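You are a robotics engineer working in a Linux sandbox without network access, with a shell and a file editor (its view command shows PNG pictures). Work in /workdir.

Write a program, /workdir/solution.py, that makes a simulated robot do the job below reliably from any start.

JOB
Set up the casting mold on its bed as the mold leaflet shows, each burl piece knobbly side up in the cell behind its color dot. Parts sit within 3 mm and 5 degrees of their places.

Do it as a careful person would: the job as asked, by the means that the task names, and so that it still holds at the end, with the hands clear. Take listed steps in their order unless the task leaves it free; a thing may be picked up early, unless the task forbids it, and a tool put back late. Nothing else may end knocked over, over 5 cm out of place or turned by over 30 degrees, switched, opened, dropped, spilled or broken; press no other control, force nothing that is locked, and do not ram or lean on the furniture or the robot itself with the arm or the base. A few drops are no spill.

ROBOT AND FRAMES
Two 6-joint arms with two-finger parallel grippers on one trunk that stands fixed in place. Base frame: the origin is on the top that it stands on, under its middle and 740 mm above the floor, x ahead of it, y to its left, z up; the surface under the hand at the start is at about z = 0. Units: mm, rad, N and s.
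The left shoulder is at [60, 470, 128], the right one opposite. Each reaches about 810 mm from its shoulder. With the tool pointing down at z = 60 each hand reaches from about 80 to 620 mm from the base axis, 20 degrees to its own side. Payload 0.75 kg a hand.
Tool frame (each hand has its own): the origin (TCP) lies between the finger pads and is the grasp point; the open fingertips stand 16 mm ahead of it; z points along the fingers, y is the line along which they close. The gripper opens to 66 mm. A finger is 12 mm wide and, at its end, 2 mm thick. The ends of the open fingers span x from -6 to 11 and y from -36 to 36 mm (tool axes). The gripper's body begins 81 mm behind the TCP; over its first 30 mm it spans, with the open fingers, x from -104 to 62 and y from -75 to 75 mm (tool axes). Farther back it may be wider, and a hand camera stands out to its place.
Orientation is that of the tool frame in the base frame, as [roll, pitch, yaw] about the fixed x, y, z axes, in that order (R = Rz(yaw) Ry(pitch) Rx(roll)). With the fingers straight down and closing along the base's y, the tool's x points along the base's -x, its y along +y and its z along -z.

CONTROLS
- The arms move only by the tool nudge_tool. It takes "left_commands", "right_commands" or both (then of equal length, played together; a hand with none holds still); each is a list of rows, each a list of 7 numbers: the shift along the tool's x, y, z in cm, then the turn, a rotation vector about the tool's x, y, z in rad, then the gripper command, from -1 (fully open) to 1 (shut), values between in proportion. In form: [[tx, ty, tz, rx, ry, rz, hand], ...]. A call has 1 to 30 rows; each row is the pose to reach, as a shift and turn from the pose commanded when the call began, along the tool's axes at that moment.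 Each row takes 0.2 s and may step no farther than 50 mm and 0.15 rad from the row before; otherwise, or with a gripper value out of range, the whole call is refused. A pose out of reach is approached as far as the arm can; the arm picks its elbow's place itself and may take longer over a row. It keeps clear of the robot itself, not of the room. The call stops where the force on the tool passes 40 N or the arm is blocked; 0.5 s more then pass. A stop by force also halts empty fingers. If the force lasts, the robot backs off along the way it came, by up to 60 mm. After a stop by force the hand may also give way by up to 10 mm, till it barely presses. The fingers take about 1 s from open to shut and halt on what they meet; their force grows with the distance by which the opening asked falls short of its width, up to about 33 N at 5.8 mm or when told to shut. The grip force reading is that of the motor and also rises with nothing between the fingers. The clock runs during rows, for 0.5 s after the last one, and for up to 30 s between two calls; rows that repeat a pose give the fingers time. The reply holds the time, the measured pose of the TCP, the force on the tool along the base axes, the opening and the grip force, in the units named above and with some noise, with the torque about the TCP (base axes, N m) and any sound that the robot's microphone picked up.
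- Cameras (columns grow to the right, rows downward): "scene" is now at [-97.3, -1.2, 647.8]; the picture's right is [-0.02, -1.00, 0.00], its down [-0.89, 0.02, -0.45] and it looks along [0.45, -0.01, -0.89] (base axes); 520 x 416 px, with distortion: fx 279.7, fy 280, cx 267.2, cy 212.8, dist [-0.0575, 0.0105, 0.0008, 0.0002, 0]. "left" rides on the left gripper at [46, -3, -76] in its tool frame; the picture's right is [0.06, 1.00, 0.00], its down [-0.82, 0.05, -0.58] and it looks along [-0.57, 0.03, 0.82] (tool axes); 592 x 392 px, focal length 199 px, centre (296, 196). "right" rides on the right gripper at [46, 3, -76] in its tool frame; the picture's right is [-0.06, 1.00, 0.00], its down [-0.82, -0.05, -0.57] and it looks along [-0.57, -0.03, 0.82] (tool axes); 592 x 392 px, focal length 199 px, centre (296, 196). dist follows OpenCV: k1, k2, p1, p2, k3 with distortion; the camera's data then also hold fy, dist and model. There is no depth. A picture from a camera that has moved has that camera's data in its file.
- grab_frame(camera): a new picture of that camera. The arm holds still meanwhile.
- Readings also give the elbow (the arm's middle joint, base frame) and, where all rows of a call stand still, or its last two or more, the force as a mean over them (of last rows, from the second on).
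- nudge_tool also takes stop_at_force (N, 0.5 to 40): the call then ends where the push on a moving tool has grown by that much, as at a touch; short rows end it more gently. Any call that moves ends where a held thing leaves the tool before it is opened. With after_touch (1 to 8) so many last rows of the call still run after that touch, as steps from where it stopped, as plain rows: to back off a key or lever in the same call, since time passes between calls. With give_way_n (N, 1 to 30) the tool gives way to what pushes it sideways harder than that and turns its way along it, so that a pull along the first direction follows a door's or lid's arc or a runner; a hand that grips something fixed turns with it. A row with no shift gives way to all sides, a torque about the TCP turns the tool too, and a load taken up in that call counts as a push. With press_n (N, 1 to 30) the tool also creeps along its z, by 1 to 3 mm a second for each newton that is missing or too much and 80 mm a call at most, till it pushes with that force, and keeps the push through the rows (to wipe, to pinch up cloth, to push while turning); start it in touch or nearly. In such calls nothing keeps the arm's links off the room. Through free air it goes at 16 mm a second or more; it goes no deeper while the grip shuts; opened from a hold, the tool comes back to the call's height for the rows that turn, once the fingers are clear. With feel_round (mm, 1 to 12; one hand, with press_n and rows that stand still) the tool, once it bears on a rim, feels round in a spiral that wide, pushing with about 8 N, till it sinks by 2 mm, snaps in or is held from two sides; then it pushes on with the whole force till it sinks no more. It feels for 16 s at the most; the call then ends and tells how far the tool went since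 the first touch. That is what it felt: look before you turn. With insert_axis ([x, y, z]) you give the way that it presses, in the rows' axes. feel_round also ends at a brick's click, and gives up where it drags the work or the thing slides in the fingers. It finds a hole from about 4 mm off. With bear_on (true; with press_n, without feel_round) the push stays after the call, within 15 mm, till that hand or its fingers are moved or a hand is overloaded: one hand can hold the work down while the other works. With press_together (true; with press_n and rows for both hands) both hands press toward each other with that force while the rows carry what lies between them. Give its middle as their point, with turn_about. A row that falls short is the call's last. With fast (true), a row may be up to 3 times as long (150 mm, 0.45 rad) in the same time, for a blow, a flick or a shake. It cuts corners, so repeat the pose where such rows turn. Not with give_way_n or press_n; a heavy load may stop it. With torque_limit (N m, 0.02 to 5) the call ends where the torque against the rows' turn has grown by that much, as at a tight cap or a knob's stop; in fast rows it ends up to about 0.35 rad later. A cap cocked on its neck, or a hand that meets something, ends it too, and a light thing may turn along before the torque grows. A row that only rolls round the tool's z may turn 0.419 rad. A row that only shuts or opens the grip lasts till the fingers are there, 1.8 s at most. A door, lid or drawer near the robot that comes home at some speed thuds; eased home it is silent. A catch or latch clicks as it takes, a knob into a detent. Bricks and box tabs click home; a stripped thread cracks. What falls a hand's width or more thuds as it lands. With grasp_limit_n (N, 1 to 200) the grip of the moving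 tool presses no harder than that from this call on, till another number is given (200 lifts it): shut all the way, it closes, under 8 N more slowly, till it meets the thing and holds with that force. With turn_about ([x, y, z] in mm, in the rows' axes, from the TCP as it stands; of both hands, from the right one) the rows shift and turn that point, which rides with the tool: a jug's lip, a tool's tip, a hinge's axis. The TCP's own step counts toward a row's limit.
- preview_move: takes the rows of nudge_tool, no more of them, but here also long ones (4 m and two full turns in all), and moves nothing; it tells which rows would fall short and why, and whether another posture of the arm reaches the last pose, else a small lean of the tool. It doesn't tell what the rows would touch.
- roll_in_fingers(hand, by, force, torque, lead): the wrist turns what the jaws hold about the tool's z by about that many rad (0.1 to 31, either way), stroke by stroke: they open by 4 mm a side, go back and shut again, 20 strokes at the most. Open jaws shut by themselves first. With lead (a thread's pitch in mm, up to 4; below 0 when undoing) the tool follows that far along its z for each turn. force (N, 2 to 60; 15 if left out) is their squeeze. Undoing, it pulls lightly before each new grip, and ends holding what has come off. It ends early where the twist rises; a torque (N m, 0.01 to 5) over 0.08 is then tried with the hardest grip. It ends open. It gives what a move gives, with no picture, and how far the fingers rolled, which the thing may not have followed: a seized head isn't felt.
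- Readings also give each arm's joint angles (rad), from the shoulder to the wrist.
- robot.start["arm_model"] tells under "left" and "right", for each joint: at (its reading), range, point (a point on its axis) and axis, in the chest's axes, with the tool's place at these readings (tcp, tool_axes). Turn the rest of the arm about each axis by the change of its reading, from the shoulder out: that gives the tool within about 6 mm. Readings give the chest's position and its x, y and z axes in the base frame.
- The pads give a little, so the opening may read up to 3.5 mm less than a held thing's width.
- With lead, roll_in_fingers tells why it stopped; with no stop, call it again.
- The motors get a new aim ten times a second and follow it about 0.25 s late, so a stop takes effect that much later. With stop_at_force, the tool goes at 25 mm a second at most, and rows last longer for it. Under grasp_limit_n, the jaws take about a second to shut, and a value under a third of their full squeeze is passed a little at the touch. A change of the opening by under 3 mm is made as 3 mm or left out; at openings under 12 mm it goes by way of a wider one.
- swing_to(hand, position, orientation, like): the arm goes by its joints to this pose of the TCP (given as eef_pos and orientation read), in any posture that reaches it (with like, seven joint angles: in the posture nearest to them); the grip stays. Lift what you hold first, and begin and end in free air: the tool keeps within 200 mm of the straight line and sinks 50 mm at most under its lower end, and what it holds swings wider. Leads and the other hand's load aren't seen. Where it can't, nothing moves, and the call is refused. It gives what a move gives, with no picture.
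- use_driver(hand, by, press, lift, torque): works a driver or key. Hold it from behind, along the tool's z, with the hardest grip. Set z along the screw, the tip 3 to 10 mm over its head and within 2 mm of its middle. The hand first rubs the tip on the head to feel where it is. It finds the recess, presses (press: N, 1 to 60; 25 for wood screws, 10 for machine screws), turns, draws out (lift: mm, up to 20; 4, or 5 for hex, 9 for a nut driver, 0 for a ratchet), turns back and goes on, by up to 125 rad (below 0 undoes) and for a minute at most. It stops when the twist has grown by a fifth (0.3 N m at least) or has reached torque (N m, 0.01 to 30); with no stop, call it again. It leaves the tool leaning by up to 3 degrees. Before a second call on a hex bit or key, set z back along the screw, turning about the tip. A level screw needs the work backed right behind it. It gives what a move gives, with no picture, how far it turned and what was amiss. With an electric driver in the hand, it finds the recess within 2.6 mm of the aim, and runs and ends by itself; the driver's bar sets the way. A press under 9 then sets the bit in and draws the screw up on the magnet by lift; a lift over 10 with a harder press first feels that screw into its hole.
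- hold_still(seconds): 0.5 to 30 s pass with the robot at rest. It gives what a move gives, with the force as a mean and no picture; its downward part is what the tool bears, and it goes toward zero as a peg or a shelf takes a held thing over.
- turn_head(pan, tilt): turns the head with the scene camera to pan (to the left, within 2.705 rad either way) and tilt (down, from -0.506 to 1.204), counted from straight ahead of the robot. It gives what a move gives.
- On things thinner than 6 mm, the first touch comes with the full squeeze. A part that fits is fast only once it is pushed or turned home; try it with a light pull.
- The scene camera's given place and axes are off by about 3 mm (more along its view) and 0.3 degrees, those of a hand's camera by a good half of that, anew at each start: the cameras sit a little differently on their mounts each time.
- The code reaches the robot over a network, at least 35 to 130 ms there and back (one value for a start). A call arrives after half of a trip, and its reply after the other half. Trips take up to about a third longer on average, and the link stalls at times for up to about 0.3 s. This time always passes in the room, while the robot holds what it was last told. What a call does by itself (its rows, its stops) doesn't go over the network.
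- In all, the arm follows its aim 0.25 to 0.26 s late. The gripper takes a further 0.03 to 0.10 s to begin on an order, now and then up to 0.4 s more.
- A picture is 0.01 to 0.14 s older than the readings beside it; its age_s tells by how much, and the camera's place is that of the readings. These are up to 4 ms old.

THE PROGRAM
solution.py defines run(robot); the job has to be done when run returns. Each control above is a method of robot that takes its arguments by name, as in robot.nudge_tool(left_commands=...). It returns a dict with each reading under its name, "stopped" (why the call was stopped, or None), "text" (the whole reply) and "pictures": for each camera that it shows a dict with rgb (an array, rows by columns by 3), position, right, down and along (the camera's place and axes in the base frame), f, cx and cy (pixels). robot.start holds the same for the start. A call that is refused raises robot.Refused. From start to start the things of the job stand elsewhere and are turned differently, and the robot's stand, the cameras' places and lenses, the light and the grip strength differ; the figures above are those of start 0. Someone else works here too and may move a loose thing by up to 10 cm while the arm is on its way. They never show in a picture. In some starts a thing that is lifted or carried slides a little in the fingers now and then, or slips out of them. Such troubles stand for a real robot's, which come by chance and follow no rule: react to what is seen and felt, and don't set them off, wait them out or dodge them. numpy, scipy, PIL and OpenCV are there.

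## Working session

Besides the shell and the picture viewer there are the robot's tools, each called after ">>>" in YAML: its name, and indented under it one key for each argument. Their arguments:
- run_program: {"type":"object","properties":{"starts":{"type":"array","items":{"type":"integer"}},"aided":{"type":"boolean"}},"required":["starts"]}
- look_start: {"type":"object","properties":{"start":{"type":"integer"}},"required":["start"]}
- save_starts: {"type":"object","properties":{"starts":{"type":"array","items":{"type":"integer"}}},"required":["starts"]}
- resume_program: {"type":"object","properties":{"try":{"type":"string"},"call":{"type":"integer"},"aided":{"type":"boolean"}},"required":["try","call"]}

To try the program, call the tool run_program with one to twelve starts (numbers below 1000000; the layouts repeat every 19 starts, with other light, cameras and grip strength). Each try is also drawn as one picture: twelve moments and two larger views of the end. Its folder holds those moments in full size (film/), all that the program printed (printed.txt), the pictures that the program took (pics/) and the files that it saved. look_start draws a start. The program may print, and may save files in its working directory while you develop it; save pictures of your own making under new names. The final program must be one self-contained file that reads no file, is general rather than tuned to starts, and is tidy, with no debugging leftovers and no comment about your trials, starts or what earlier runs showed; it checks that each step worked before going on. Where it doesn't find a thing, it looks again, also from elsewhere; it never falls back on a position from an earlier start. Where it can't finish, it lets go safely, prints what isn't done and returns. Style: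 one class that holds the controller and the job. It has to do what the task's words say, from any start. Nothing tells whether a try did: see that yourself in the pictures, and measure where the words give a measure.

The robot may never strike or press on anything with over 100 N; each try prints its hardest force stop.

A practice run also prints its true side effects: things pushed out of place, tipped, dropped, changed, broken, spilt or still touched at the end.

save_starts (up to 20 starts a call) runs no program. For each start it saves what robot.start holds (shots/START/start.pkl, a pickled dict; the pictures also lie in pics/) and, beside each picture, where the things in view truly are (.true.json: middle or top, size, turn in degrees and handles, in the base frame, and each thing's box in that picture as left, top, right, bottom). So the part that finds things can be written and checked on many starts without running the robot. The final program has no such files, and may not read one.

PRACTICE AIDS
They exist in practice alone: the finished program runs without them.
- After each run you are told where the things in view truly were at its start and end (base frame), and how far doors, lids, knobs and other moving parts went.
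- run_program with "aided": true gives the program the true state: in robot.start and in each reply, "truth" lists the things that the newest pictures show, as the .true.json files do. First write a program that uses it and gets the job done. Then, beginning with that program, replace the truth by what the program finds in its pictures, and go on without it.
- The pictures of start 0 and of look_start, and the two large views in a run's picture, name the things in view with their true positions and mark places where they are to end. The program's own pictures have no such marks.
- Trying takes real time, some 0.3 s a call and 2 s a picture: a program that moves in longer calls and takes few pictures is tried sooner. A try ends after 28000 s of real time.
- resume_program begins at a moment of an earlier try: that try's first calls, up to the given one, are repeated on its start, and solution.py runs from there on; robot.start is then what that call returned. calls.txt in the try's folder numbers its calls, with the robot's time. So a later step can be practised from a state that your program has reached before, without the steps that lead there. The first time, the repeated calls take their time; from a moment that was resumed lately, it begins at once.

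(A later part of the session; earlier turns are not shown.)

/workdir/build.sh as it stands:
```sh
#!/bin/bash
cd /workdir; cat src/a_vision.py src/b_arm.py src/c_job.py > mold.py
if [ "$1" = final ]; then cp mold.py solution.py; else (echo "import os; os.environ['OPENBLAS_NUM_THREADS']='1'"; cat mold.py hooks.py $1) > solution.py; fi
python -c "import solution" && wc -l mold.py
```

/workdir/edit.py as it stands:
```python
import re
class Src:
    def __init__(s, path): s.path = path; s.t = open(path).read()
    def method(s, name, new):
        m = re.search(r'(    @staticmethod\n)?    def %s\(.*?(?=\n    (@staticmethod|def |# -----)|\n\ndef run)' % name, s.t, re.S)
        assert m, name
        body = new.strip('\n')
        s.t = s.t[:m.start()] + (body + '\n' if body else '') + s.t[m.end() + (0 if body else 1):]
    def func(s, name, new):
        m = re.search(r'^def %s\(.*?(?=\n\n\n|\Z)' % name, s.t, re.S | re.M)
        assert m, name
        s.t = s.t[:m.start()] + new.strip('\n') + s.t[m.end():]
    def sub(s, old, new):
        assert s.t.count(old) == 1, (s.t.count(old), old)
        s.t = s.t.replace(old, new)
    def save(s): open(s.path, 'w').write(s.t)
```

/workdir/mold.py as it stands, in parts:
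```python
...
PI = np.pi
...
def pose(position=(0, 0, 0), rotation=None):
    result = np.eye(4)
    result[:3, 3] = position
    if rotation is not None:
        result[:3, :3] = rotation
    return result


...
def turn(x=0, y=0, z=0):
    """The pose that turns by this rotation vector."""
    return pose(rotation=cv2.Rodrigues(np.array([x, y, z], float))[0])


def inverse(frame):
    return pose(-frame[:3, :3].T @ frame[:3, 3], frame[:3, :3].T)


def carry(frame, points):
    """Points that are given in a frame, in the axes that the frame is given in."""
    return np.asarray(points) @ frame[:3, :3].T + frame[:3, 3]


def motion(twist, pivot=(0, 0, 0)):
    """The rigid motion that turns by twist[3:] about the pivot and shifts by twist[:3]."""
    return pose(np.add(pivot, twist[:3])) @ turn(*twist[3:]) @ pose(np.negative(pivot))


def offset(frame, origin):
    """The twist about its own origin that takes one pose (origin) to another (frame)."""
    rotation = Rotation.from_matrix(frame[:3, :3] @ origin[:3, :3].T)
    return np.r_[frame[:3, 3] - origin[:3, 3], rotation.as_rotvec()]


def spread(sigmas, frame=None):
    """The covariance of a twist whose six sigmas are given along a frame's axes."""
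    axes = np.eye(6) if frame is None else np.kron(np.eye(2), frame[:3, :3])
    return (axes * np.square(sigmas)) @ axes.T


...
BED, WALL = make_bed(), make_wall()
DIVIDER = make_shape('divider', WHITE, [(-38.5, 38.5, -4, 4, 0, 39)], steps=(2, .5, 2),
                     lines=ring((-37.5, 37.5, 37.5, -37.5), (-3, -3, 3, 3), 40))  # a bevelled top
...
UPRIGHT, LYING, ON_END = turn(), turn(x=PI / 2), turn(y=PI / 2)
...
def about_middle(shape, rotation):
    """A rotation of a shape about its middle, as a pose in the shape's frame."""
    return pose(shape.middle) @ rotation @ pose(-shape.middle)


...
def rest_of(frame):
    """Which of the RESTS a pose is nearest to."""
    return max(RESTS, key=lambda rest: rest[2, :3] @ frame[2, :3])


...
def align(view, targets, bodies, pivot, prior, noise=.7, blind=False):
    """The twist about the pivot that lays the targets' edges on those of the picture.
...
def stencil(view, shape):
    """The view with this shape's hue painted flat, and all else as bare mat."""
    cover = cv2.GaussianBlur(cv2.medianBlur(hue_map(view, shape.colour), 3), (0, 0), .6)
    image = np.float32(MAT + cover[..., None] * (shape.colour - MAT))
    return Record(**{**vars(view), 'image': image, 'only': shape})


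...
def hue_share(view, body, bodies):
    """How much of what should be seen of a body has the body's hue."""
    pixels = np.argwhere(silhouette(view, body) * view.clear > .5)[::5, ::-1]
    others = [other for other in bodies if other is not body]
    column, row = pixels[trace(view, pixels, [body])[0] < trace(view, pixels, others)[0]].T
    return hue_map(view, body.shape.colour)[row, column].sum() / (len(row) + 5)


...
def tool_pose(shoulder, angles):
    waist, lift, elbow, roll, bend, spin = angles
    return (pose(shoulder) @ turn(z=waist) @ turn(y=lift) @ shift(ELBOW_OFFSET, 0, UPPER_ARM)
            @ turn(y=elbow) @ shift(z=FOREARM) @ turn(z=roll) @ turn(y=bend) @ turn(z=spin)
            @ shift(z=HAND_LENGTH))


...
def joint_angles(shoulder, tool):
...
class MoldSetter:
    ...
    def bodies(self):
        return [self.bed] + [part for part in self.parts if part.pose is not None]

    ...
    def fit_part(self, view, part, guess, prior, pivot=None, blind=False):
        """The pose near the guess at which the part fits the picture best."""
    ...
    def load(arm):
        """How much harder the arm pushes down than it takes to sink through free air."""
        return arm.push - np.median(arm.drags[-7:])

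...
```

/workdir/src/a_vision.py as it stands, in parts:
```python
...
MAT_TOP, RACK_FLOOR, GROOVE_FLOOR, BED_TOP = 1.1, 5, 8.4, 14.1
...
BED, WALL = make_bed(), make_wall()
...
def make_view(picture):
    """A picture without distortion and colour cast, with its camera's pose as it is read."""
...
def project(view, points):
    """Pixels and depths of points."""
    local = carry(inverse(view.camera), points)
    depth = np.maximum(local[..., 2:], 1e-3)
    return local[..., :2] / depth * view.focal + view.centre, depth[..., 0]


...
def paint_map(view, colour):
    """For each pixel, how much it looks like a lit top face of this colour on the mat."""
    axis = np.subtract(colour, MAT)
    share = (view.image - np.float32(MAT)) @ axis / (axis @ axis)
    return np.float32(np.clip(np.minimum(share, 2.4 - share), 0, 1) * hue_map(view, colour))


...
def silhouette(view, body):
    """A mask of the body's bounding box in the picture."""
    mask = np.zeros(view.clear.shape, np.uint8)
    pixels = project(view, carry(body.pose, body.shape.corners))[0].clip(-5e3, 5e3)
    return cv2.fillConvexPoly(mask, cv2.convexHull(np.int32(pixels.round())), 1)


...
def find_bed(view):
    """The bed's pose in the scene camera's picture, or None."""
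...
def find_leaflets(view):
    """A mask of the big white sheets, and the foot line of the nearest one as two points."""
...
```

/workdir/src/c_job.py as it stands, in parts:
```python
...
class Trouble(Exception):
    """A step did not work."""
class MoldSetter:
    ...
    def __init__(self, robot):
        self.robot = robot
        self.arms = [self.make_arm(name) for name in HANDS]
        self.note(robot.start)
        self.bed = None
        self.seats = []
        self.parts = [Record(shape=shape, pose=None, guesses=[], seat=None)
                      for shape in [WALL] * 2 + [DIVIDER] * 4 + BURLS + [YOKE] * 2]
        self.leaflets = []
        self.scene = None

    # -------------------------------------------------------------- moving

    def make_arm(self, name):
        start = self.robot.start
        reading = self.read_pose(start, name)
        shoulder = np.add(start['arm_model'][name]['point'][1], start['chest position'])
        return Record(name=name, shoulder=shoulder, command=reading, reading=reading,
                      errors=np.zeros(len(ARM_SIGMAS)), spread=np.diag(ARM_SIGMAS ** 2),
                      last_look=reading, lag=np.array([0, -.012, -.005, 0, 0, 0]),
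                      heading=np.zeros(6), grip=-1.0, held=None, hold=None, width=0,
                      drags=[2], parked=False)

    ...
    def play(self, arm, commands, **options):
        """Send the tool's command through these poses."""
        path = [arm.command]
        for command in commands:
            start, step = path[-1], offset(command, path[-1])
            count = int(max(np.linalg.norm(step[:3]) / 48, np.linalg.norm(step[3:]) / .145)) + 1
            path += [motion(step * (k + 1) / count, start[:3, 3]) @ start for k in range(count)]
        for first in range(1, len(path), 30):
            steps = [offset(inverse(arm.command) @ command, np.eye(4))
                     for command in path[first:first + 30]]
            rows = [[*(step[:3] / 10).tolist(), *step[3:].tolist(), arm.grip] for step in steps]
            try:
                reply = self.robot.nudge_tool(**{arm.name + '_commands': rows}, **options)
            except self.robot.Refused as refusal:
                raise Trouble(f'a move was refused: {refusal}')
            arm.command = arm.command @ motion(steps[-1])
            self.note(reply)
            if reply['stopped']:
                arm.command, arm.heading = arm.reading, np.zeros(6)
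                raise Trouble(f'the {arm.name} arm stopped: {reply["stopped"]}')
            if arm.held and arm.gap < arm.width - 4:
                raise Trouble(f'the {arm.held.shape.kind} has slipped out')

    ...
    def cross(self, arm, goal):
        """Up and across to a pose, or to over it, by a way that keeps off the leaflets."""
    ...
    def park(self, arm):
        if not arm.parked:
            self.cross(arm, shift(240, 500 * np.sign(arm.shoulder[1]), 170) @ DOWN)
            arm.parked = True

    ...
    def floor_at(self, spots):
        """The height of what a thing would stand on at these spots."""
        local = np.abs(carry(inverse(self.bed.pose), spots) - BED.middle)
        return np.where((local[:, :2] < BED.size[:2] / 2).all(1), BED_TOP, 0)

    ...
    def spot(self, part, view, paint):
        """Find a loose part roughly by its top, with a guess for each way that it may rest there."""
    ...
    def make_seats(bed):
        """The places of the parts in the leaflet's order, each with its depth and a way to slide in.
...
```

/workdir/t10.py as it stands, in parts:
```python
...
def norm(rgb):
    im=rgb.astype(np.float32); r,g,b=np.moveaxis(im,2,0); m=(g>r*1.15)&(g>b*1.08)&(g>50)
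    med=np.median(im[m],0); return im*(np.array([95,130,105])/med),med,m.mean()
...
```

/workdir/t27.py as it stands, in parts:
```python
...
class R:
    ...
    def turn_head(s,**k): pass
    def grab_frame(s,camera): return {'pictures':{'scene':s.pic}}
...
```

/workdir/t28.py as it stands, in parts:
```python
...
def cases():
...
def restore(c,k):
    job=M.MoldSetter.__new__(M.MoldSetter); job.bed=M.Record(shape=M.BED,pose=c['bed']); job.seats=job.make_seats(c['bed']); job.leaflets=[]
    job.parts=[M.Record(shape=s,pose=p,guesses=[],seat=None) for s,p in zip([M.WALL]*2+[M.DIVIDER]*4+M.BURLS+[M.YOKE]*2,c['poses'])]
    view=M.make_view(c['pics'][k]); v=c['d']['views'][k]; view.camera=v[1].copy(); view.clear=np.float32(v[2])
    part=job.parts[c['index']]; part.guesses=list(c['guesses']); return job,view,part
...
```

View /workdir/tmp/z.png

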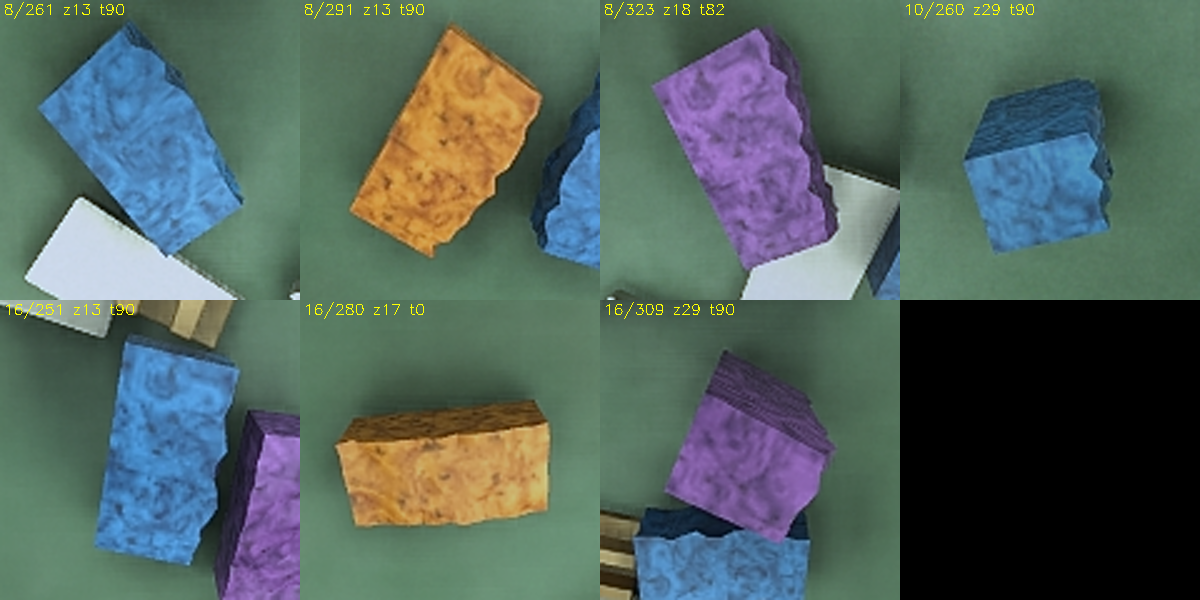

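```bash
cd /workdir && cat > t30.py <<'EOF'
"""all hypotheses of the falls, with their scores"""
import sys, pickle, numpy as np, cv2, mold as M, t28
from mold import *
np.set_printoptions(precision=1,suppress=True,linewidth=200)
out=[]
for c in t28.cases()[int(sys.argv[1])::2]:
    t=c['d']['truth']
    for k in (0,1):
        job,view,part=t28.restore(c,k); sh=part.shape; res=[]
        flips={'wall':[turn(),turn(z=PI),turn(x=PI),turn(y=PI)],'divider':[turn()],'yoke':[turn(),turn(x=PI)],'burl':[turn(),turn(x=PI)]}[sh.kind]
        G=[g@about_middle(sh,f) for g in part.guesses for f in flips]
        if sh.kind=='burl': G+=[part.guesses[[rest_of(g) is ON_END for g in part.guesses].index(True)]@about_middle(sh,turn(x=a)) for a in (PI/2,-PI/2)]
        yaw=7/sh.size[0]
        stages=[(G,(6,6,.2,.003,.003,yaw)),(G,(8,8,8,.12,.12,yaw))]
        if sh is DIVIDER: stages.append(([g@about_middle(sh,turn(x=a)) for g in part.guesses for a in (-1,-.5,.5,1)],(9,9,7,.15,.15,yaw)))
        for s,(gs,sig) in enumerate(stages):
            for g in gs:
                f=job.fit_part(view,part,g,spread(sig))
                res.append(dict(stage=s,m=f.matched,e=f.expected,pose=f.pose,hue=hue_share(view,Record(shape=sh,pose=f.pose),[b for b in job.bodies() if b is not part])))
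        out.append(dict(name=f"{c['run'][9:]}/{c['d']['views'][k][0]}",kind=sh.kind,middle=sh.middle,truth=t,res=res))
pickle.dump(out,open(f'tmp/hyp{sys.argv[1]}.pkl','wb'))
EOF
export OPENBLAS_NUM_THREADS=1; (python t30.py 0 & python t30.py 1; wait); cat > t31.py <<'EOF'
import pickle, numpy as np, sys, mold as M
H=sorted(pickle.load(open('tmp/hyp0.pkl','rb'))+pickle.load(open('tmp/hyp1.pkl','rb')),key=lambda h:(h['kind'],h['name']))
def d(h,r):
    e=M.carry(r['pose'],h['middle'])-h['truth']['centre']
    return f"s{r['stage']} {r['m']:.0f}/{r['e']} h{r['hue']:.1f} e{np.linalg.norm(e):.0f} t{np.degrees(np.arccos(np.clip(r['pose'][2,2],-1,1))):.0f} y{np.degrees(np.arctan2(r['pose'][1,2],r['pose'][0,2])):.0f}"
for h in H:
    if h['kind'] not in sys.argv[1:]: continue
    sc=lambda r:r['m']-.5*r['e']
    print(h['kind'][0],h['name'],'t',h['truth']['tilt'],'|',' | '.join(d(h,max((r for r in h['res'] if r['stage']==s),key=sc)) for s in range(3) if any(r['stage']==s for r in h['res'])), '|| 2nd', d(h,sorted((r for r in h['res'] if r['stage']==0),key=sc)[-2]))
EOF
python t31.py wall yoke burl divider
```

```text
b 10/260 t 90 | s0 85/110 h0.9 e2 t90 y25 | s1 87/102 h0.9 e4 t89 y26 || 2nd s0 79/110 h0.9 e2 t90 y-157
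b 10/264 t 90 | s0 83/98 h0.9 e3 t90 y27 | s1 83/97 h0.9 e4 t89 y26 || 2nd s0 76/98 h0.9 e3 t90 y-153
b 16/251 t 90 | s0 63/88 h1.0 e3 t90 y82 | s1 68/86 h0.9 e5 t94 y-97 || 2nd s0 60/88 h1.0 e3 t90 y-98
b 16/255 t 90 | s0 89/108 h1.0 e3 t90 y82 | s1 91/108 h0.9 e3 t87 y82 || 2nd s0 87/110 h1.0 e3 t90 y-97
b 16/280 t 0 | s0 65/82 h0.8 e5 t0 y-22 | s1 101/110 h0.8 e7 t1 y54 || 2nd s0 56/82 h0.8 e5 t180 y168
b 16/284 t 0 | s0 88/100 h0.9 e5 t0 y121 | s1 91/100 h0.9 e6 t1 y134 || 2nd s0 84/100 h0.9 e5 t180 y-65
b 16/309 t 90 | s0 121/140 h1.0 e5 t90 y-34 | s1 119/132 h0.9 e6 t90 y-34 || 2nd s0 112/140 h1.0 e5 t90 y146
b 16/313 t 90 | s0 63/87 h0.9 e6 t90 y-23 | s1 74/84 h1.0 e8 t94 y-31 || 2nd s0 55/100 h0.9 e7 t90 y-110
b 8/261 t 90 | s0 87/111 h1.0 e2 t90 y-109 | s1 91/111 h1.0 e2 t87 y-109 || 2nd s0 85/111 h1.0 e2 t90 y71
b 8/265 t 90 | s0 70/77 h0.9 e2 t90 y-108 | s1 70/76 h0.9 e3 t90 y-108 || 2nd s0 69/77 h0.9 e2 t90 y71
b 8/291 t 90 | s0 90/111 h1.0 e4 t90 y73 | s1 93/110 h0.9 e4 t93 y73 || 2nd s0 84/111 h1.0 e3 t90 y-107
b 8/295 t 90 | s0 72/100 h0.9 e4 t90 y73 | s1 61/85 h1.0 e5 t92 y73 || 2nd s0 66/100 h0.9 e4 t90 y-107
b 8/323 t 82 | s0 44/83 h0.9 e7 t0 y16 | s1 89/110 h1.0 e2 t85 y-51 || 2nd s0 41/82 h0.9 e7 t180 y177
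b 8/327 t 82 | s0 68/109 h1.0 e3 t180 y96 | s1 74/80 h1.0 e2 t87 y-50 || 2nd s0 49/83 h1.0 e2 t0 y46
d 10/137 t 0 | s0 24/81 h0.0 e44 t90 y54 | s1 139/156 h0.6 e5 t1 y-46 | s2 132/252 h0.3 e64 t34 y54 || 2nd s0 47/137 h0.4 e12 t0 y13
d 10/141 t 0 | s0 97/189 h0.9 e21 t0 y54 | s1 170/189 h0.7 e3 t1 y-70 | s2 98/175 h0.4 e20 t12 y64 || 2nd s0 13/68 h0.2 e44 t90 y58
d 10/168 t 0 | s0 87/128 h0.9 e11 t0 y146 | s1 69/74 h0.9 e4 t2 y-20 | s2 34/86 h0.2 e37 t63 y52 || 2nd s0 9/117 h0.2 e35 t90 y63
d 10/172 t 0 | s0 94/180 h0.9 e11 t0 y53 | s1 117/163 h0.9 e2 t3 y-52 | s2 65/116 h0.5 e32 t68 y50 || 2nd s0 25/62 h0.4 e28 t90 y54
d 10/201 t 0 | s0 1/31 h0.3 e57 t90 y-60 | s1 98/166 h0.5 e9 t14 y-54 | s2 86/179 h0.3 e11 t10 y39 || 2nd s0 47/133 h0.4 e13 t0 y-23
d 10/205 t 0 | s0 94/179 h0.8 e21 t0 y53 | s1 160/178 h0.7 e3 t1 y-73 | s2 91/159 h0.5 e23 t12 y52 || 2nd s0 4/30 h0.2 e65 t90 y-60
d 10/232 t 0 | s0 121/128 h0.9 e2 t0 y-37 | s1 111/116 h1.0 e8 t5 y-32 | s2 129/205 h0.4 e9 t22 y-138 || 2nd s0 30/115 h0.2 e25 t90 y52
d 10/236 t 0 | s0 148/187 h0.7 e1 t0 y-103 | s1 158/177 h0.8 e1 t3 y-118 | s2 107/128 h0.8 e7 t20 y-122 || 2nd s0 2/82 h0.2 e31 t90 y80
d 16/136 t 45 | s0 41/66 h0.9 e22 t90 y71 | s1 40/51 h0.9 e18 t91 y71 | s2 125/158 h0.9 e5 t35 y-112 || 2nd s0 46/85 h0.0 e28 t0 y-22
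d 16/140 t 45 | s0 25/39 h0.7 e21 t0 y-22 | s1 28/55 h0.8 e13 t3 y154 | s2 108/138 h0.9 e3 t31 y-112 || 2nd s0 2/27 h0.8 e20 t90 y72
d 16/169 t 90 | s0 95/101 h1.0 e19 t90 y71 | s1 106/125 h1.0 e22 t91 y71 | s2 133/176 h0.9 e25 t24 y81 || 2nd s0 36/115 h0.0 e26 t0 y79
d 16/173 t 90 | s0 27/39 h0.9 e23 t90 y71 | s1 30/31 h1.0 e4 t91 y70 | s2 73/125 h0.9 e32 t76 y63 || 2nd s0 3/48 h0.0 e23 t0 y-139
d 16/220 t 60 | s0 46/61 h0.8 e15 t90 y71 | s1 60/89 h0.8 e3 t101 y70 | s2 155/189 h0.8 e5 t56 y-105 || 2nd s0 45/173 h0.8 e12 t0 y-136
d 16/224 t 60 | s0 72/94 h0.9 e38 t90 y70 | s1 32/76 h0.8 e10 t92 y68 | s2 146/186 h0.9 e5 t60 y-109 || 2nd s0 50/177 h0.9 e7 t0 y-47
d 8/132 t 0 | s0 77/166 h0.7 e11 t0 y56 | s1 63/94 h0.1 e31 t89 y-99 | s2 56/109 h0.1 e51 t107 y-101 || 2nd s0 38/160 h0.1 e31 t90 y-100
d 8/136 t 0 | s0 124/200 h0.8 e15 t0 y77 | s1 111/198 h0.7 e3 t1 y-57 | s2 55/106 h0.4 e22 t52 y79 || 2nd s0 60/171 h0.2 e33 t90 y-100
d 8/166 t 114 | s0 50/100 h1.0 e11 t90 y79 | s1 60/98 h1.0 e6 t109 y81 | s2 96/111 h1.0 e13 t101 y79 || 2nd s0 38/167 h0.0 e34 t0 y-99
d 8/170 t 114 | s0 32/52 h1.0 e12 t90 y79 | s1 21/106 h0.7 e18 t5 y175 | s2 86/94 h1.0 e11 t113 y79 || 2nd s0 46/137 h0.9 e13 t0 y128
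d 8/200 t 0 | s0 109/166 h0.8 e11 t0 y-85 | s1 105/128 h0.8 e3 t1 y11 | s2 101/201 h0.3 e25 t53 y80 || 2nd s0 37/80 h0.2 e32 t90 y-99
d 8/204 t 0 | s0 127/198 h0.7 e13 t0 y82 | s1 191/196 h0.7 e3 t1 y-47 | s2 86/112 h0.9 e10 t23 y-85 || 2nd s0 0/77 h0.1 e38 t90 y-81
d 8/234 t 120 | s0 37/88 h0.7 e23 t90 y80 | s1 59/117 h0.9 e11 t85 y79 | s2 176/199 h0.9 e3 t60 y-101 || 2nd s0 41/159 h0.7 e17 t0 y161
d 8/238 t 120 | s0 32/58 h0.6 e20 t90 y79 | s1 98/153 h0.8 e5 t112 y79 | s2 148/221 h0.9 e8 t62 y-102 || 2nd s0 47/158 h0.5 e22 t0 y-112
w 10/108 t 90 | s0 226/234 h1.0 e2 t90 y-146 | s1 226/234 h1.0 e2 t90 y-146 || 2nd s0 184/201 h1.0 e2 t90 y-146
w 10/62 t 0 | s0 183/200 h1.0 e1 t0 y115 | s1 180/193 h1.0 e3 t179 y-51 || 2nd s0 179/193 h1.0 e1 t180 y-80
w 10/66 t 0 | s0 193/265 h1.0 e2 t0 y22 | s1 192/262 h1.0 e2 t0 y-20 || 2nd s0 183/260 h1.0 e2 t180 y-151
w 10/99 t 90 | s0 214/221 h1.0 e3 t90 y-146 | s1 216/223 h1.0 e3 t90 y-146 || 2nd s0 173/188 h1.0 e2 t90 y-146
w 16/103 t 90 | s0 203/224 h1.0 e3 t90 y150 | s1 209/220 h1.0 e5 t90 y150 || 2nd s0 165/188 h1.0 e3 t90 y150
w 16/107 t 90 | s0 249/264 h1.0 e3 t90 y150 | s1 253/260 h1.0 e5 t90 y150 || 2nd s0 229/257 h1.0 e3 t90 y-30
w 16/65 t 90 | s0 203/224 h1.0 e2 t90 y170 | s1 211/224 h1.0 e4 t90 y170 || 2nd s0 165/189 h1.0 e1 t90 y170
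w 16/69 t 90 | s0 177/191 h1.0 e2 t90 y170 | s1 268/277 h1.0 e4 t89 y170 || 2nd s0 160/182 h1.0 e2 t90 y-10
w 8/103 t 90 | s0 180/189 h1.0 e3 t90 y-173 | s1 180/189 h1.0 e2 t90 y-173 || 2nd s0 179/203 h1.0 e3 t90 y7
w 8/62 t 90 | s0 179/182 h1.0 e4 t90 y166 | s1 180/182 h1.0 e4 t90 y166 || 2nd s0 158/180 h1.0 e4 t90 y-14
w 8/66 t 90 | s0 104/106 h1.0 e4 t90 y166 | s1 104/105 h1.0 e4 t90 y166 || 2nd s0 75/89 h1.0 e4 t90 y-14
w 8/99 t 90 | s0 243/256 h1.0 e3 t90 y-173 | s1 247/256 h1.0 e3 t90 y-173 || 2nd s0 229/257 h1.0 e3 t90 y7
y 16/341 t 90 | s0 164/237 h0.9 e4 t90 y168 | s1 178/223 h0.9 e7 t89 y166 || 2nd s0 120/260 h0.7 e24 t90 y-12
y 16/344 t 90 | s0 143/192 h0.9 e4 t90 y168 | s1 158/191 h0.9 e4 t83 y168 || 2nd s0 85/188 h0.7 e24 t90 y-12
y 16/370 t 0 | s0 90/106 h1.0 e6 t0 y131 | s1 81/86 h1.0 e6 t1 y-178 || 2nd s0 68/146 h0.9 e9 t180 y86
y 16/373 t 0 | s0 166/191 h0.9 e5 t0 y113 | s1 156/180 h0.9 e5 t0 y109 || 2nd s0 62/123 h0.8 e18 t90 y-57
y 8/355 t 90 | s0 96/151 h1.0 e4 t90 y129 | s1 112/150 h1.0 e5 t89 y128 || 2nd s0 59/129 h0.8 e20 t90 y-51
y 8/358 t 90 | s0 174/224 h0.9 e3 t90 y128 | s1 176/213 h0.9 e3 t91 y128 || 2nd s0 103/205 h0.8 e21 t90 y-52
y 8/385 t 90 | s0 144/261 h0.9 e2 t90 y166 | s1 171/268 h0.9 e10 t91 y167 || 2nd s0 71/215 h0.7 e22 t90 y-12
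y 8/388 t 90 | s0 92/124 h1.0 e3 t90 y167 | s1 100/131 h1.0 e3 t90 y167 || 2nd s0 62/141 h0.8 e20 t90 y-13
```

```bash
cd /workdir && cat > ed2.py <<'EOF'
from edit import Src
j = Src('src/c_job.py')
j.method('fit_part', '''
    def fit_part(self, view, part, guess, prior, pivot=None, blind=False):
        """The pose near the guess at which the part fits the picture best."""
        trial = Record(shape=part.shape, pose=guess)
        if part.shape.kind == 'burl':
            view = stencil(view, part.shape)
        pivot = carry(guess, part.shape.middle) if pivot is None else pivot
        others = [body for body in self.bodies() if body is not part]
        fit = align(view, [trial], [trial] + others, pivot, prior, blind=blind)
        fit.pose = motion(fit.twist, pivot) @ guess
        return fit

    def fit_twice(self, view, part, guess, priors, **options):
        """Fit with a tight prior and with a wide one, which counts only if it is clearly better."""
        tight, wide = (self.fit_part(view, part, guess, prior, **options) for prior in priors)
        return wide if wide.matched > 1.08 * tight.matched + 3 else tight
''')
j.method('measure_held', '''
    def measure_held(self, arm, view):
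        """Update the held part's pose in the tool. It can slide down and swing between the pads."""
        part = arm.held
        view = Record(**{**vars(view), 'clear': np.ones_like(view.clear)})
        level = np.cross(arm.tool[:3, 1], (0, 0, 1))
        level /= np.linalg.norm(level)
        pads = pose(rotation=np.c_[level, arm.tool[:3, 1], np.cross(level, arm.tool[:3, 1])])
        swing = .006 if part.shape.kind == 'burl' else .06
        priors = (spread((.5, .2, .4, .002, .006, .003), pads),
                  spread((1.5, .2, 5, .002, swing, .003), pads))
        fit = self.fit_twice(view, part, part.pose, priors, pivot=arm.tool[:3, 3],
                             blind=part.shape.kind in ('divider', 'yoke'))
        if fit.share > .3:
            part.pose, arm.hold = fit.pose, inverse(arm.tool) @ fit.pose
        return fit.share > .3
''')
j.method('identify', '''
    def suppositions(self, part):
        """Ever wilder sets of poses that a loose part may have, each with the sigmas to fit by."""
        shape, guesses = part.shape, part.guesses or [part.pose]
        rolls = {'divider': (0,), 'burl': np.arange(4) * PI / 2}.get(shape.kind, (0, PI))
        flips = [about_middle(shape, turn(x=roll) @ turn(z=yaw))
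                 for roll in rolls for yaw in (0, PI)[:1 + (shape is WALL)]]
        level = [guess @ flip for guess in guesses for flip in flips]
        level = [guess for guess in level
                 if any(abs(guess[2, 1] ** 2 - other[2, 1] ** 2) < .5 for other in guesses)]
        yaw = 7 / shape.size[0]
        yield level, (6, 6, .2, .003, .003, yaw)
        sightline = self.scene.camera[:3, 3] - part.pose[:3, 3]
        heights = (0, 12, 40) if self.floor_at(part.pose[None, :3, 3])[0] else (0, 12)
        yield ([pose(sightline * height / sightline[2]) @ guess
                for guess in level for height in heights], (7, 7, 5, .1, .1, yaw))
        yield ([guess @ about_middle(shape, turn(x=roll))
                for guess in guesses for roll in (-1, -.5, .5, 1)], (9, 9, 7, .15, .15, yaw))

    def identify(self, view, part):
        """Measure how a loose part rests, starting from its guesses. True if it is in the picture."""
        def merit(fit):
            return fit.matched * (1 - .06 * (fit.pose[2, 2] < -.7)) - fit.expected / 2
        best = None
        for guesses, sigmas in self.suppositions(part):
            fit = max((self.fit_part(view, part, guess, spread(sigmas)) for guess in guesses), key=merit)
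            if best is None or merit(fit) > max(merit(best), 0) + .1 * best.matched + 5:
                best = fit
            if best.share > .8 and best.matched > 60:
                break
        if best.share < (.4 if part.shape.kind == 'burl' else .5) or best.matched < 15:
            return False
        part.pose, part.guesses = best.pose, []
        if part.shape is DIVIDER and part.pose[2, 2] < 0:
            part.pose = part.pose @ about_middle(DIVIDER, turn(x=PI))
        return True
''')
j.save()
EOF
python ed2.py && ./build.sh && cat > t32.py <<'EOF'
"""identify on normal cases: how often does it leave the upright, level answer?"""
import sys, glob, pickle, time, numpy as np, cv2, mold as M, replay
from mold import *
cv2.setNumThreads(1); np.set_printoptions(precision=1,suppress=True)
SC=Record(camera=pose((-97,0,648)))
n=0;t0=time.time(); stat={}
for f in sorted(glob.glob('tmp/cases_0*.pkl'))[int(sys.argv[1])::2]:
    for c in pickle.load(open(f,'rb')):
        if c['what']!='id': continue
        job,view,part,arm=replay.restore(M,c); job.scene=SC; before=part.pose.copy()
        fits=[]; fp=job.fit_part
        job.fit_part=lambda *a,**k:(fits.append(fp(*a,**k)),fits[-1])[1]
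        ok=job.identify(view,part); n+=1
        up=max([q for q in fits[:4] if q.pose[2,2]>.9],key=lambda q:q.matched-q.expected/2); dn=[q for q in fits[:4] if q.pose[2,2]<-.9]
        if dn: d=max(dn,key=lambda q:q.matched-q.expected/2); stat.setdefault(part.shape.kind,[]).append(((d.matched-d.expected/2)-(up.matched-up.expected/2))/max(d.matched,1))
        if not ok or part.pose[2,2]<.9997 or abs(part.pose[2,3]-before[2,3])>1.5:
            b=[q for q in fits if np.allclose(q.pose,part.pose)] or fits[:1]
            print(f[10:-4],c['n'],part.shape.kind,ok,f'{up.matched:.0f}/{up.expected} -> {b[0].matched:.0f}/{b[0].expected}',offset(part.pose,before)*(1,1,1,57,57,57),'z %.1f'%part.pose[2,3],flush=True)
print(n,'cases',time.time()-t0,{k:np.sort(v)[-4:].round(2).tolist() for k,v in stat.items()})
EOF
export OPENBLAS_NUM_THREADS=1; (python t32.py 0 & python t32.py 1; wait) 2>&1 | head -70
```

```text
1355 mold.py
010_start1 172 divider True 163/171 -> 163/171 [-5.5 -3.8  5.4 -1.7  1.1  0.1] z 3.4
010_start1 175 divider True 121/128 -> 121/128 [ 2.2  0.2  3.5 -1.  -0.7 -0.2] z 5.3
010_start1 196 divider True 130/136 -> 130/136 [-4.2 -1.3  5.7  1.6 -0.5 -0.1] z 4.7
010_start1 212 divider True 116/128 -> 116/128 [ 2.2  1.6  5.5  1.   0.6 -2.3] z 5.5
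012_start4 365 wall True 46/214 -> 160/199 [-24.5  -0.1   7.4   0.3  89.1  -0.6] z 21.5
012_start4 371 wall True 50/213 -> 149/161 [ 23.8  -1.1   7.   -0.1 -88.8  -0.6] z 21.1
015_start4 497 divider True 79/139 -> 113/185 [ 13.6 -13.6   5.  -58.9   0.2   1.5] z 10.0
014_start4 209 divider True 133/147 -> 133/147 [-0.6 -0.1  0.5  0.   2.3 -0.1] z 4.7
014_start4 526 divider True 126/149 -> 126/149 [-0.8 -0.2  2.2 -0.6  1.9 -0.6] z 5.6
017_start5 577 burl True 89/110 -> 89/110 [ 0.5 -0.1 -2.4 -0.8  1.3  1.2] z -2.5
018_start10 203 divider True 156/185 -> 156/185 [ 0.5  0.2  1.5 -1.  -2.3 -0.3] z 6.6
020_start13 122 wall True 158/199 -> 267/297 [  -3.6    0.     3.9   -1.7   -0.9 -179. ] z 3.9
020_start14 626 burl False 0/82 -> 0/82 [0. 0. 0. 0. 0. 0.] z -0.1
020_start13 1010 burl True 101/110 -> 101/110 [-2.6  1.4 -3.   0.3 -0.1 -0.2] z -3.0
020_start13 1012 burl True 95/110 -> 95/110 [-0.5 -0.2 -1.6  0.4  0.1 -3. ] z -1.8
020_start15 682 burl True 91/110 -> 91/110 [ 0.6  1.6 -2.5  0.   1.   2.4] z -2.6
020_start16 743 burl True 85/110 -> 85/110 [ 0.4  0.1 -4.1 -1.   1.4  2.9] z -4.2
205 cases 22.9301598072052 {'wall': [0.03, 0.03, 0.03, 0.04], 'burl': [-0.04, -0.04, -0.02, 0.0], 'yoke': [-0.68, -0.57, -0.52, -0.43]}
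198 cases 23.011351585388184 {'wall': [0.01, 0.02, 0.04, 0.06], 'burl': [-0.07, -0.06, -0.04, -0.03], 'yoke': [-0.57, -0.57, -0.56, -0.53]}
```

```bash
cd /workdir && cat > ed3.py <<'EOF'
from edit import Src
j = Src('src/c_job.py')
j.sub("(1 - .06 * (fit.pose[2, 2] < -.7))", "(1 - .1 * (fit.pose[2, 2] < -.7))")
j.sub('''        best = None
        for guesses, sigmas in self.suppositions(part):''', '''        best = None
        good, poor = (.65, .4) if part.shape.kind == 'burl' else (.8, .5)
        for guesses, sigmas in self.suppositions(part):''')
j.sub("if best.share > .8 and best.matched > 60:", "if best.share > good and best.matched > 60:")
j.sub("if best.share < (.4 if part.shape.kind == 'burl' else .5) or best.matched < 15:", "if best.share < poor or best.matched < 15:")

j.sub('''        self.leaflets = []
        self.scene = None
''', '''        self.leaflets = []
        self.scene = None
        self.decoys = []
        self.troubles = 0
''')
j.sub("drags=[2], parked=False)", "drags=[2], parked=False, learnt=False)")
j.sub('''            if reply['stopped']:
                arm.command, arm.heading = arm.reading, np.zeros(6)
''', '''            if 'out of reach' in reply['text']:
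                arm.command = tool_pose(arm.shoulder, joint_angles(arm.shoulder, arm.reading) + arm.lag)
            if reply['stopped']:
                arm.command, arm.heading = arm.reading, np.zeros(6)
''')

# ---- seeing
j.method('survey', '''
    def scene_view(self, pan=0):
        self.robot.turn_head(pan=pan, tilt=1.05)
        return make_view(self.robot.grab_frame(camera='scene')['pictures']['scene'])

    def survey(self):
        """Find the bed, the leaflets and the loose parts with the scene camera."""
        for arm in self.arms:
            self.park(arm)
        self.scene = self.scene_view()
        self.leaflets = find_leaflets(self.scene)[1]
        for pan in (0, .3, -.3):
            found = find_bed(self.scene_view(pan) if pan else self.scene)
            if found is not None or self.bed:
                break
        else:
            raise Trouble('the bed is not in sight')
        if not self.bed or (found is not None
                            and np.abs(offset(found, self.bed.pose) * (1, 1, 0, 0, 0, 200)).max() > 12):
            self.set_bed(found)
        for part in self.parts:
            if part.seat is None:
                part.pose = None
        self.spot_missing(self.scene)

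    def set_bed(self, found):
        """Begin anew with the bed at this pose; what is seated on it has moved along."""
        seats = self.make_seats(found)
        for old, new in zip(self.seats, seats):
            if old.part:
                old.part.pose = found @ inverse(self.bed.pose) @ old.part.pose
                new.part, old.part.seat = old.part, new
        self.bed, self.seats = Record(shape=BED, pose=found), seats
        for arm in self.arms:
            arm.learnt = False

    def spot_missing(self, view):
        """Look for the parts whose places are not known, in what nothing else explains."""
        taken = np.uint8(view.clear < .5)
        sheets = [Record(shape=Record(corners=corners), pose=np.eye(4))
                  for corners in self.leaflet_corners()]
        for body in sheets + self.decoys + self.bodies()[1:]:
            taken |= silhouette(view, body)
        for x, y, radius, _ in BED.dots:
            (dot,), (depth,) = project(view, carry(self.bed.pose, [(x, y, BED_TOP)]))
            cv2.circle(taken, np.int32(dot.clip(-5e3, 5e3).round()).tolist(),
                       int(radius * view.focal[0] / max(depth, 50)), 1, -1)
        for part in self.parts:
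            if part.pose is None:
                self.spot(part, view, paint_map(view, part.shape.colour) * (1 - taken))
                if part.pose is not None:
                    taken |= cv2.dilate(silhouette(view, part), np.ones((3, 3)))
''')
j.save()
EOF
echo; grep -n "find_leaflets" -A3 src/c_job.py | head; python - <<'EOF'
import pickle
st,log=pickle.load(open('/workdir/runs/020_start15/log.pkl','rb'))
print([r['text'][r['text'].find('reach')-200:r['text'].find('reach')+300] for n,k,r in log if 'reach' in r.get('text','')][:1])
print([t for t in st['truth'] if 'leaflet' in t['name'] or 'holder' in t['name']])
EOF
```

```text
202:        taken, self.leaflets = find_leaflets(view)
203-        for x, y, _, _ in BED.dots:
204-            dot = project(view, carry(self.bed.pose, (x, y, BED_TOP)))[0]
205-            cv2.circle(taken, tuple(int(u) for u in dot.round()), 3, 1, -1)
["t_moment: [0.13, 0.02, 0.06]\nright_finger_gap: 6.8\nright_gripper_force: 31.9\nright_joint angles: [1.189, 0.988, 0.0, 0.323, -0.227, 1.943, 1.023]\nright_elbow: [164.9, -206.8, 244.2]\nright hand out of reach, approached as far as the arm can: row 14 (row 14: the arm is stretched; short by 3.0 mm and 0.0 rad)\nright joints allow a turn about the tool's z of: [1.92, -4.014]\nchest position: [-0.0, 0.0, 128.0]\nchest axes: [[1.0, 0.0, 0.0], [0.0, 1.0, 0.0], [0.0, 0.0, 1.0]]\nhead pan, tilt: [0.0, 1.051]"]
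[{'name': 'mold leaflet', 'centre': [584.0, -59.0, 133.0], 'size': [420.0, 193.0, 265.0], 'yaw': -84.0, 'tilt': 0, 'foot_top_z': [0.0, 265.0]}, {'name': 'divider holder', 'centre': [199.0, -170.0, 8.0], 'size': [170.0, 60.0, 15.0], 'yaw': -96.0, 'tilt': 0, 'foot_top_z': [0.0, 15.0]}]
```

```bash
cd /workdir && ls runs/020_start15/dbg | head -3 && python -c "
import cv2,glob
a=cv2.imread(sorted(glob.glob('runs/020_start15/dbg/*scene*'))[0]); b=cv2.imread(sorted(glob.glob('runs/020_start13/dbg/*scene*'))[-1])
import numpy as np; cv2.imwrite('tmp/z.png',cv2.resize(np.hstack([a,b]),None,fx=.7,fy=.7,interpolation=cv2.INTER_AREA))"
```

```text
0004_scene.jpg
0007_right.jpg
0010_right.jpg
```

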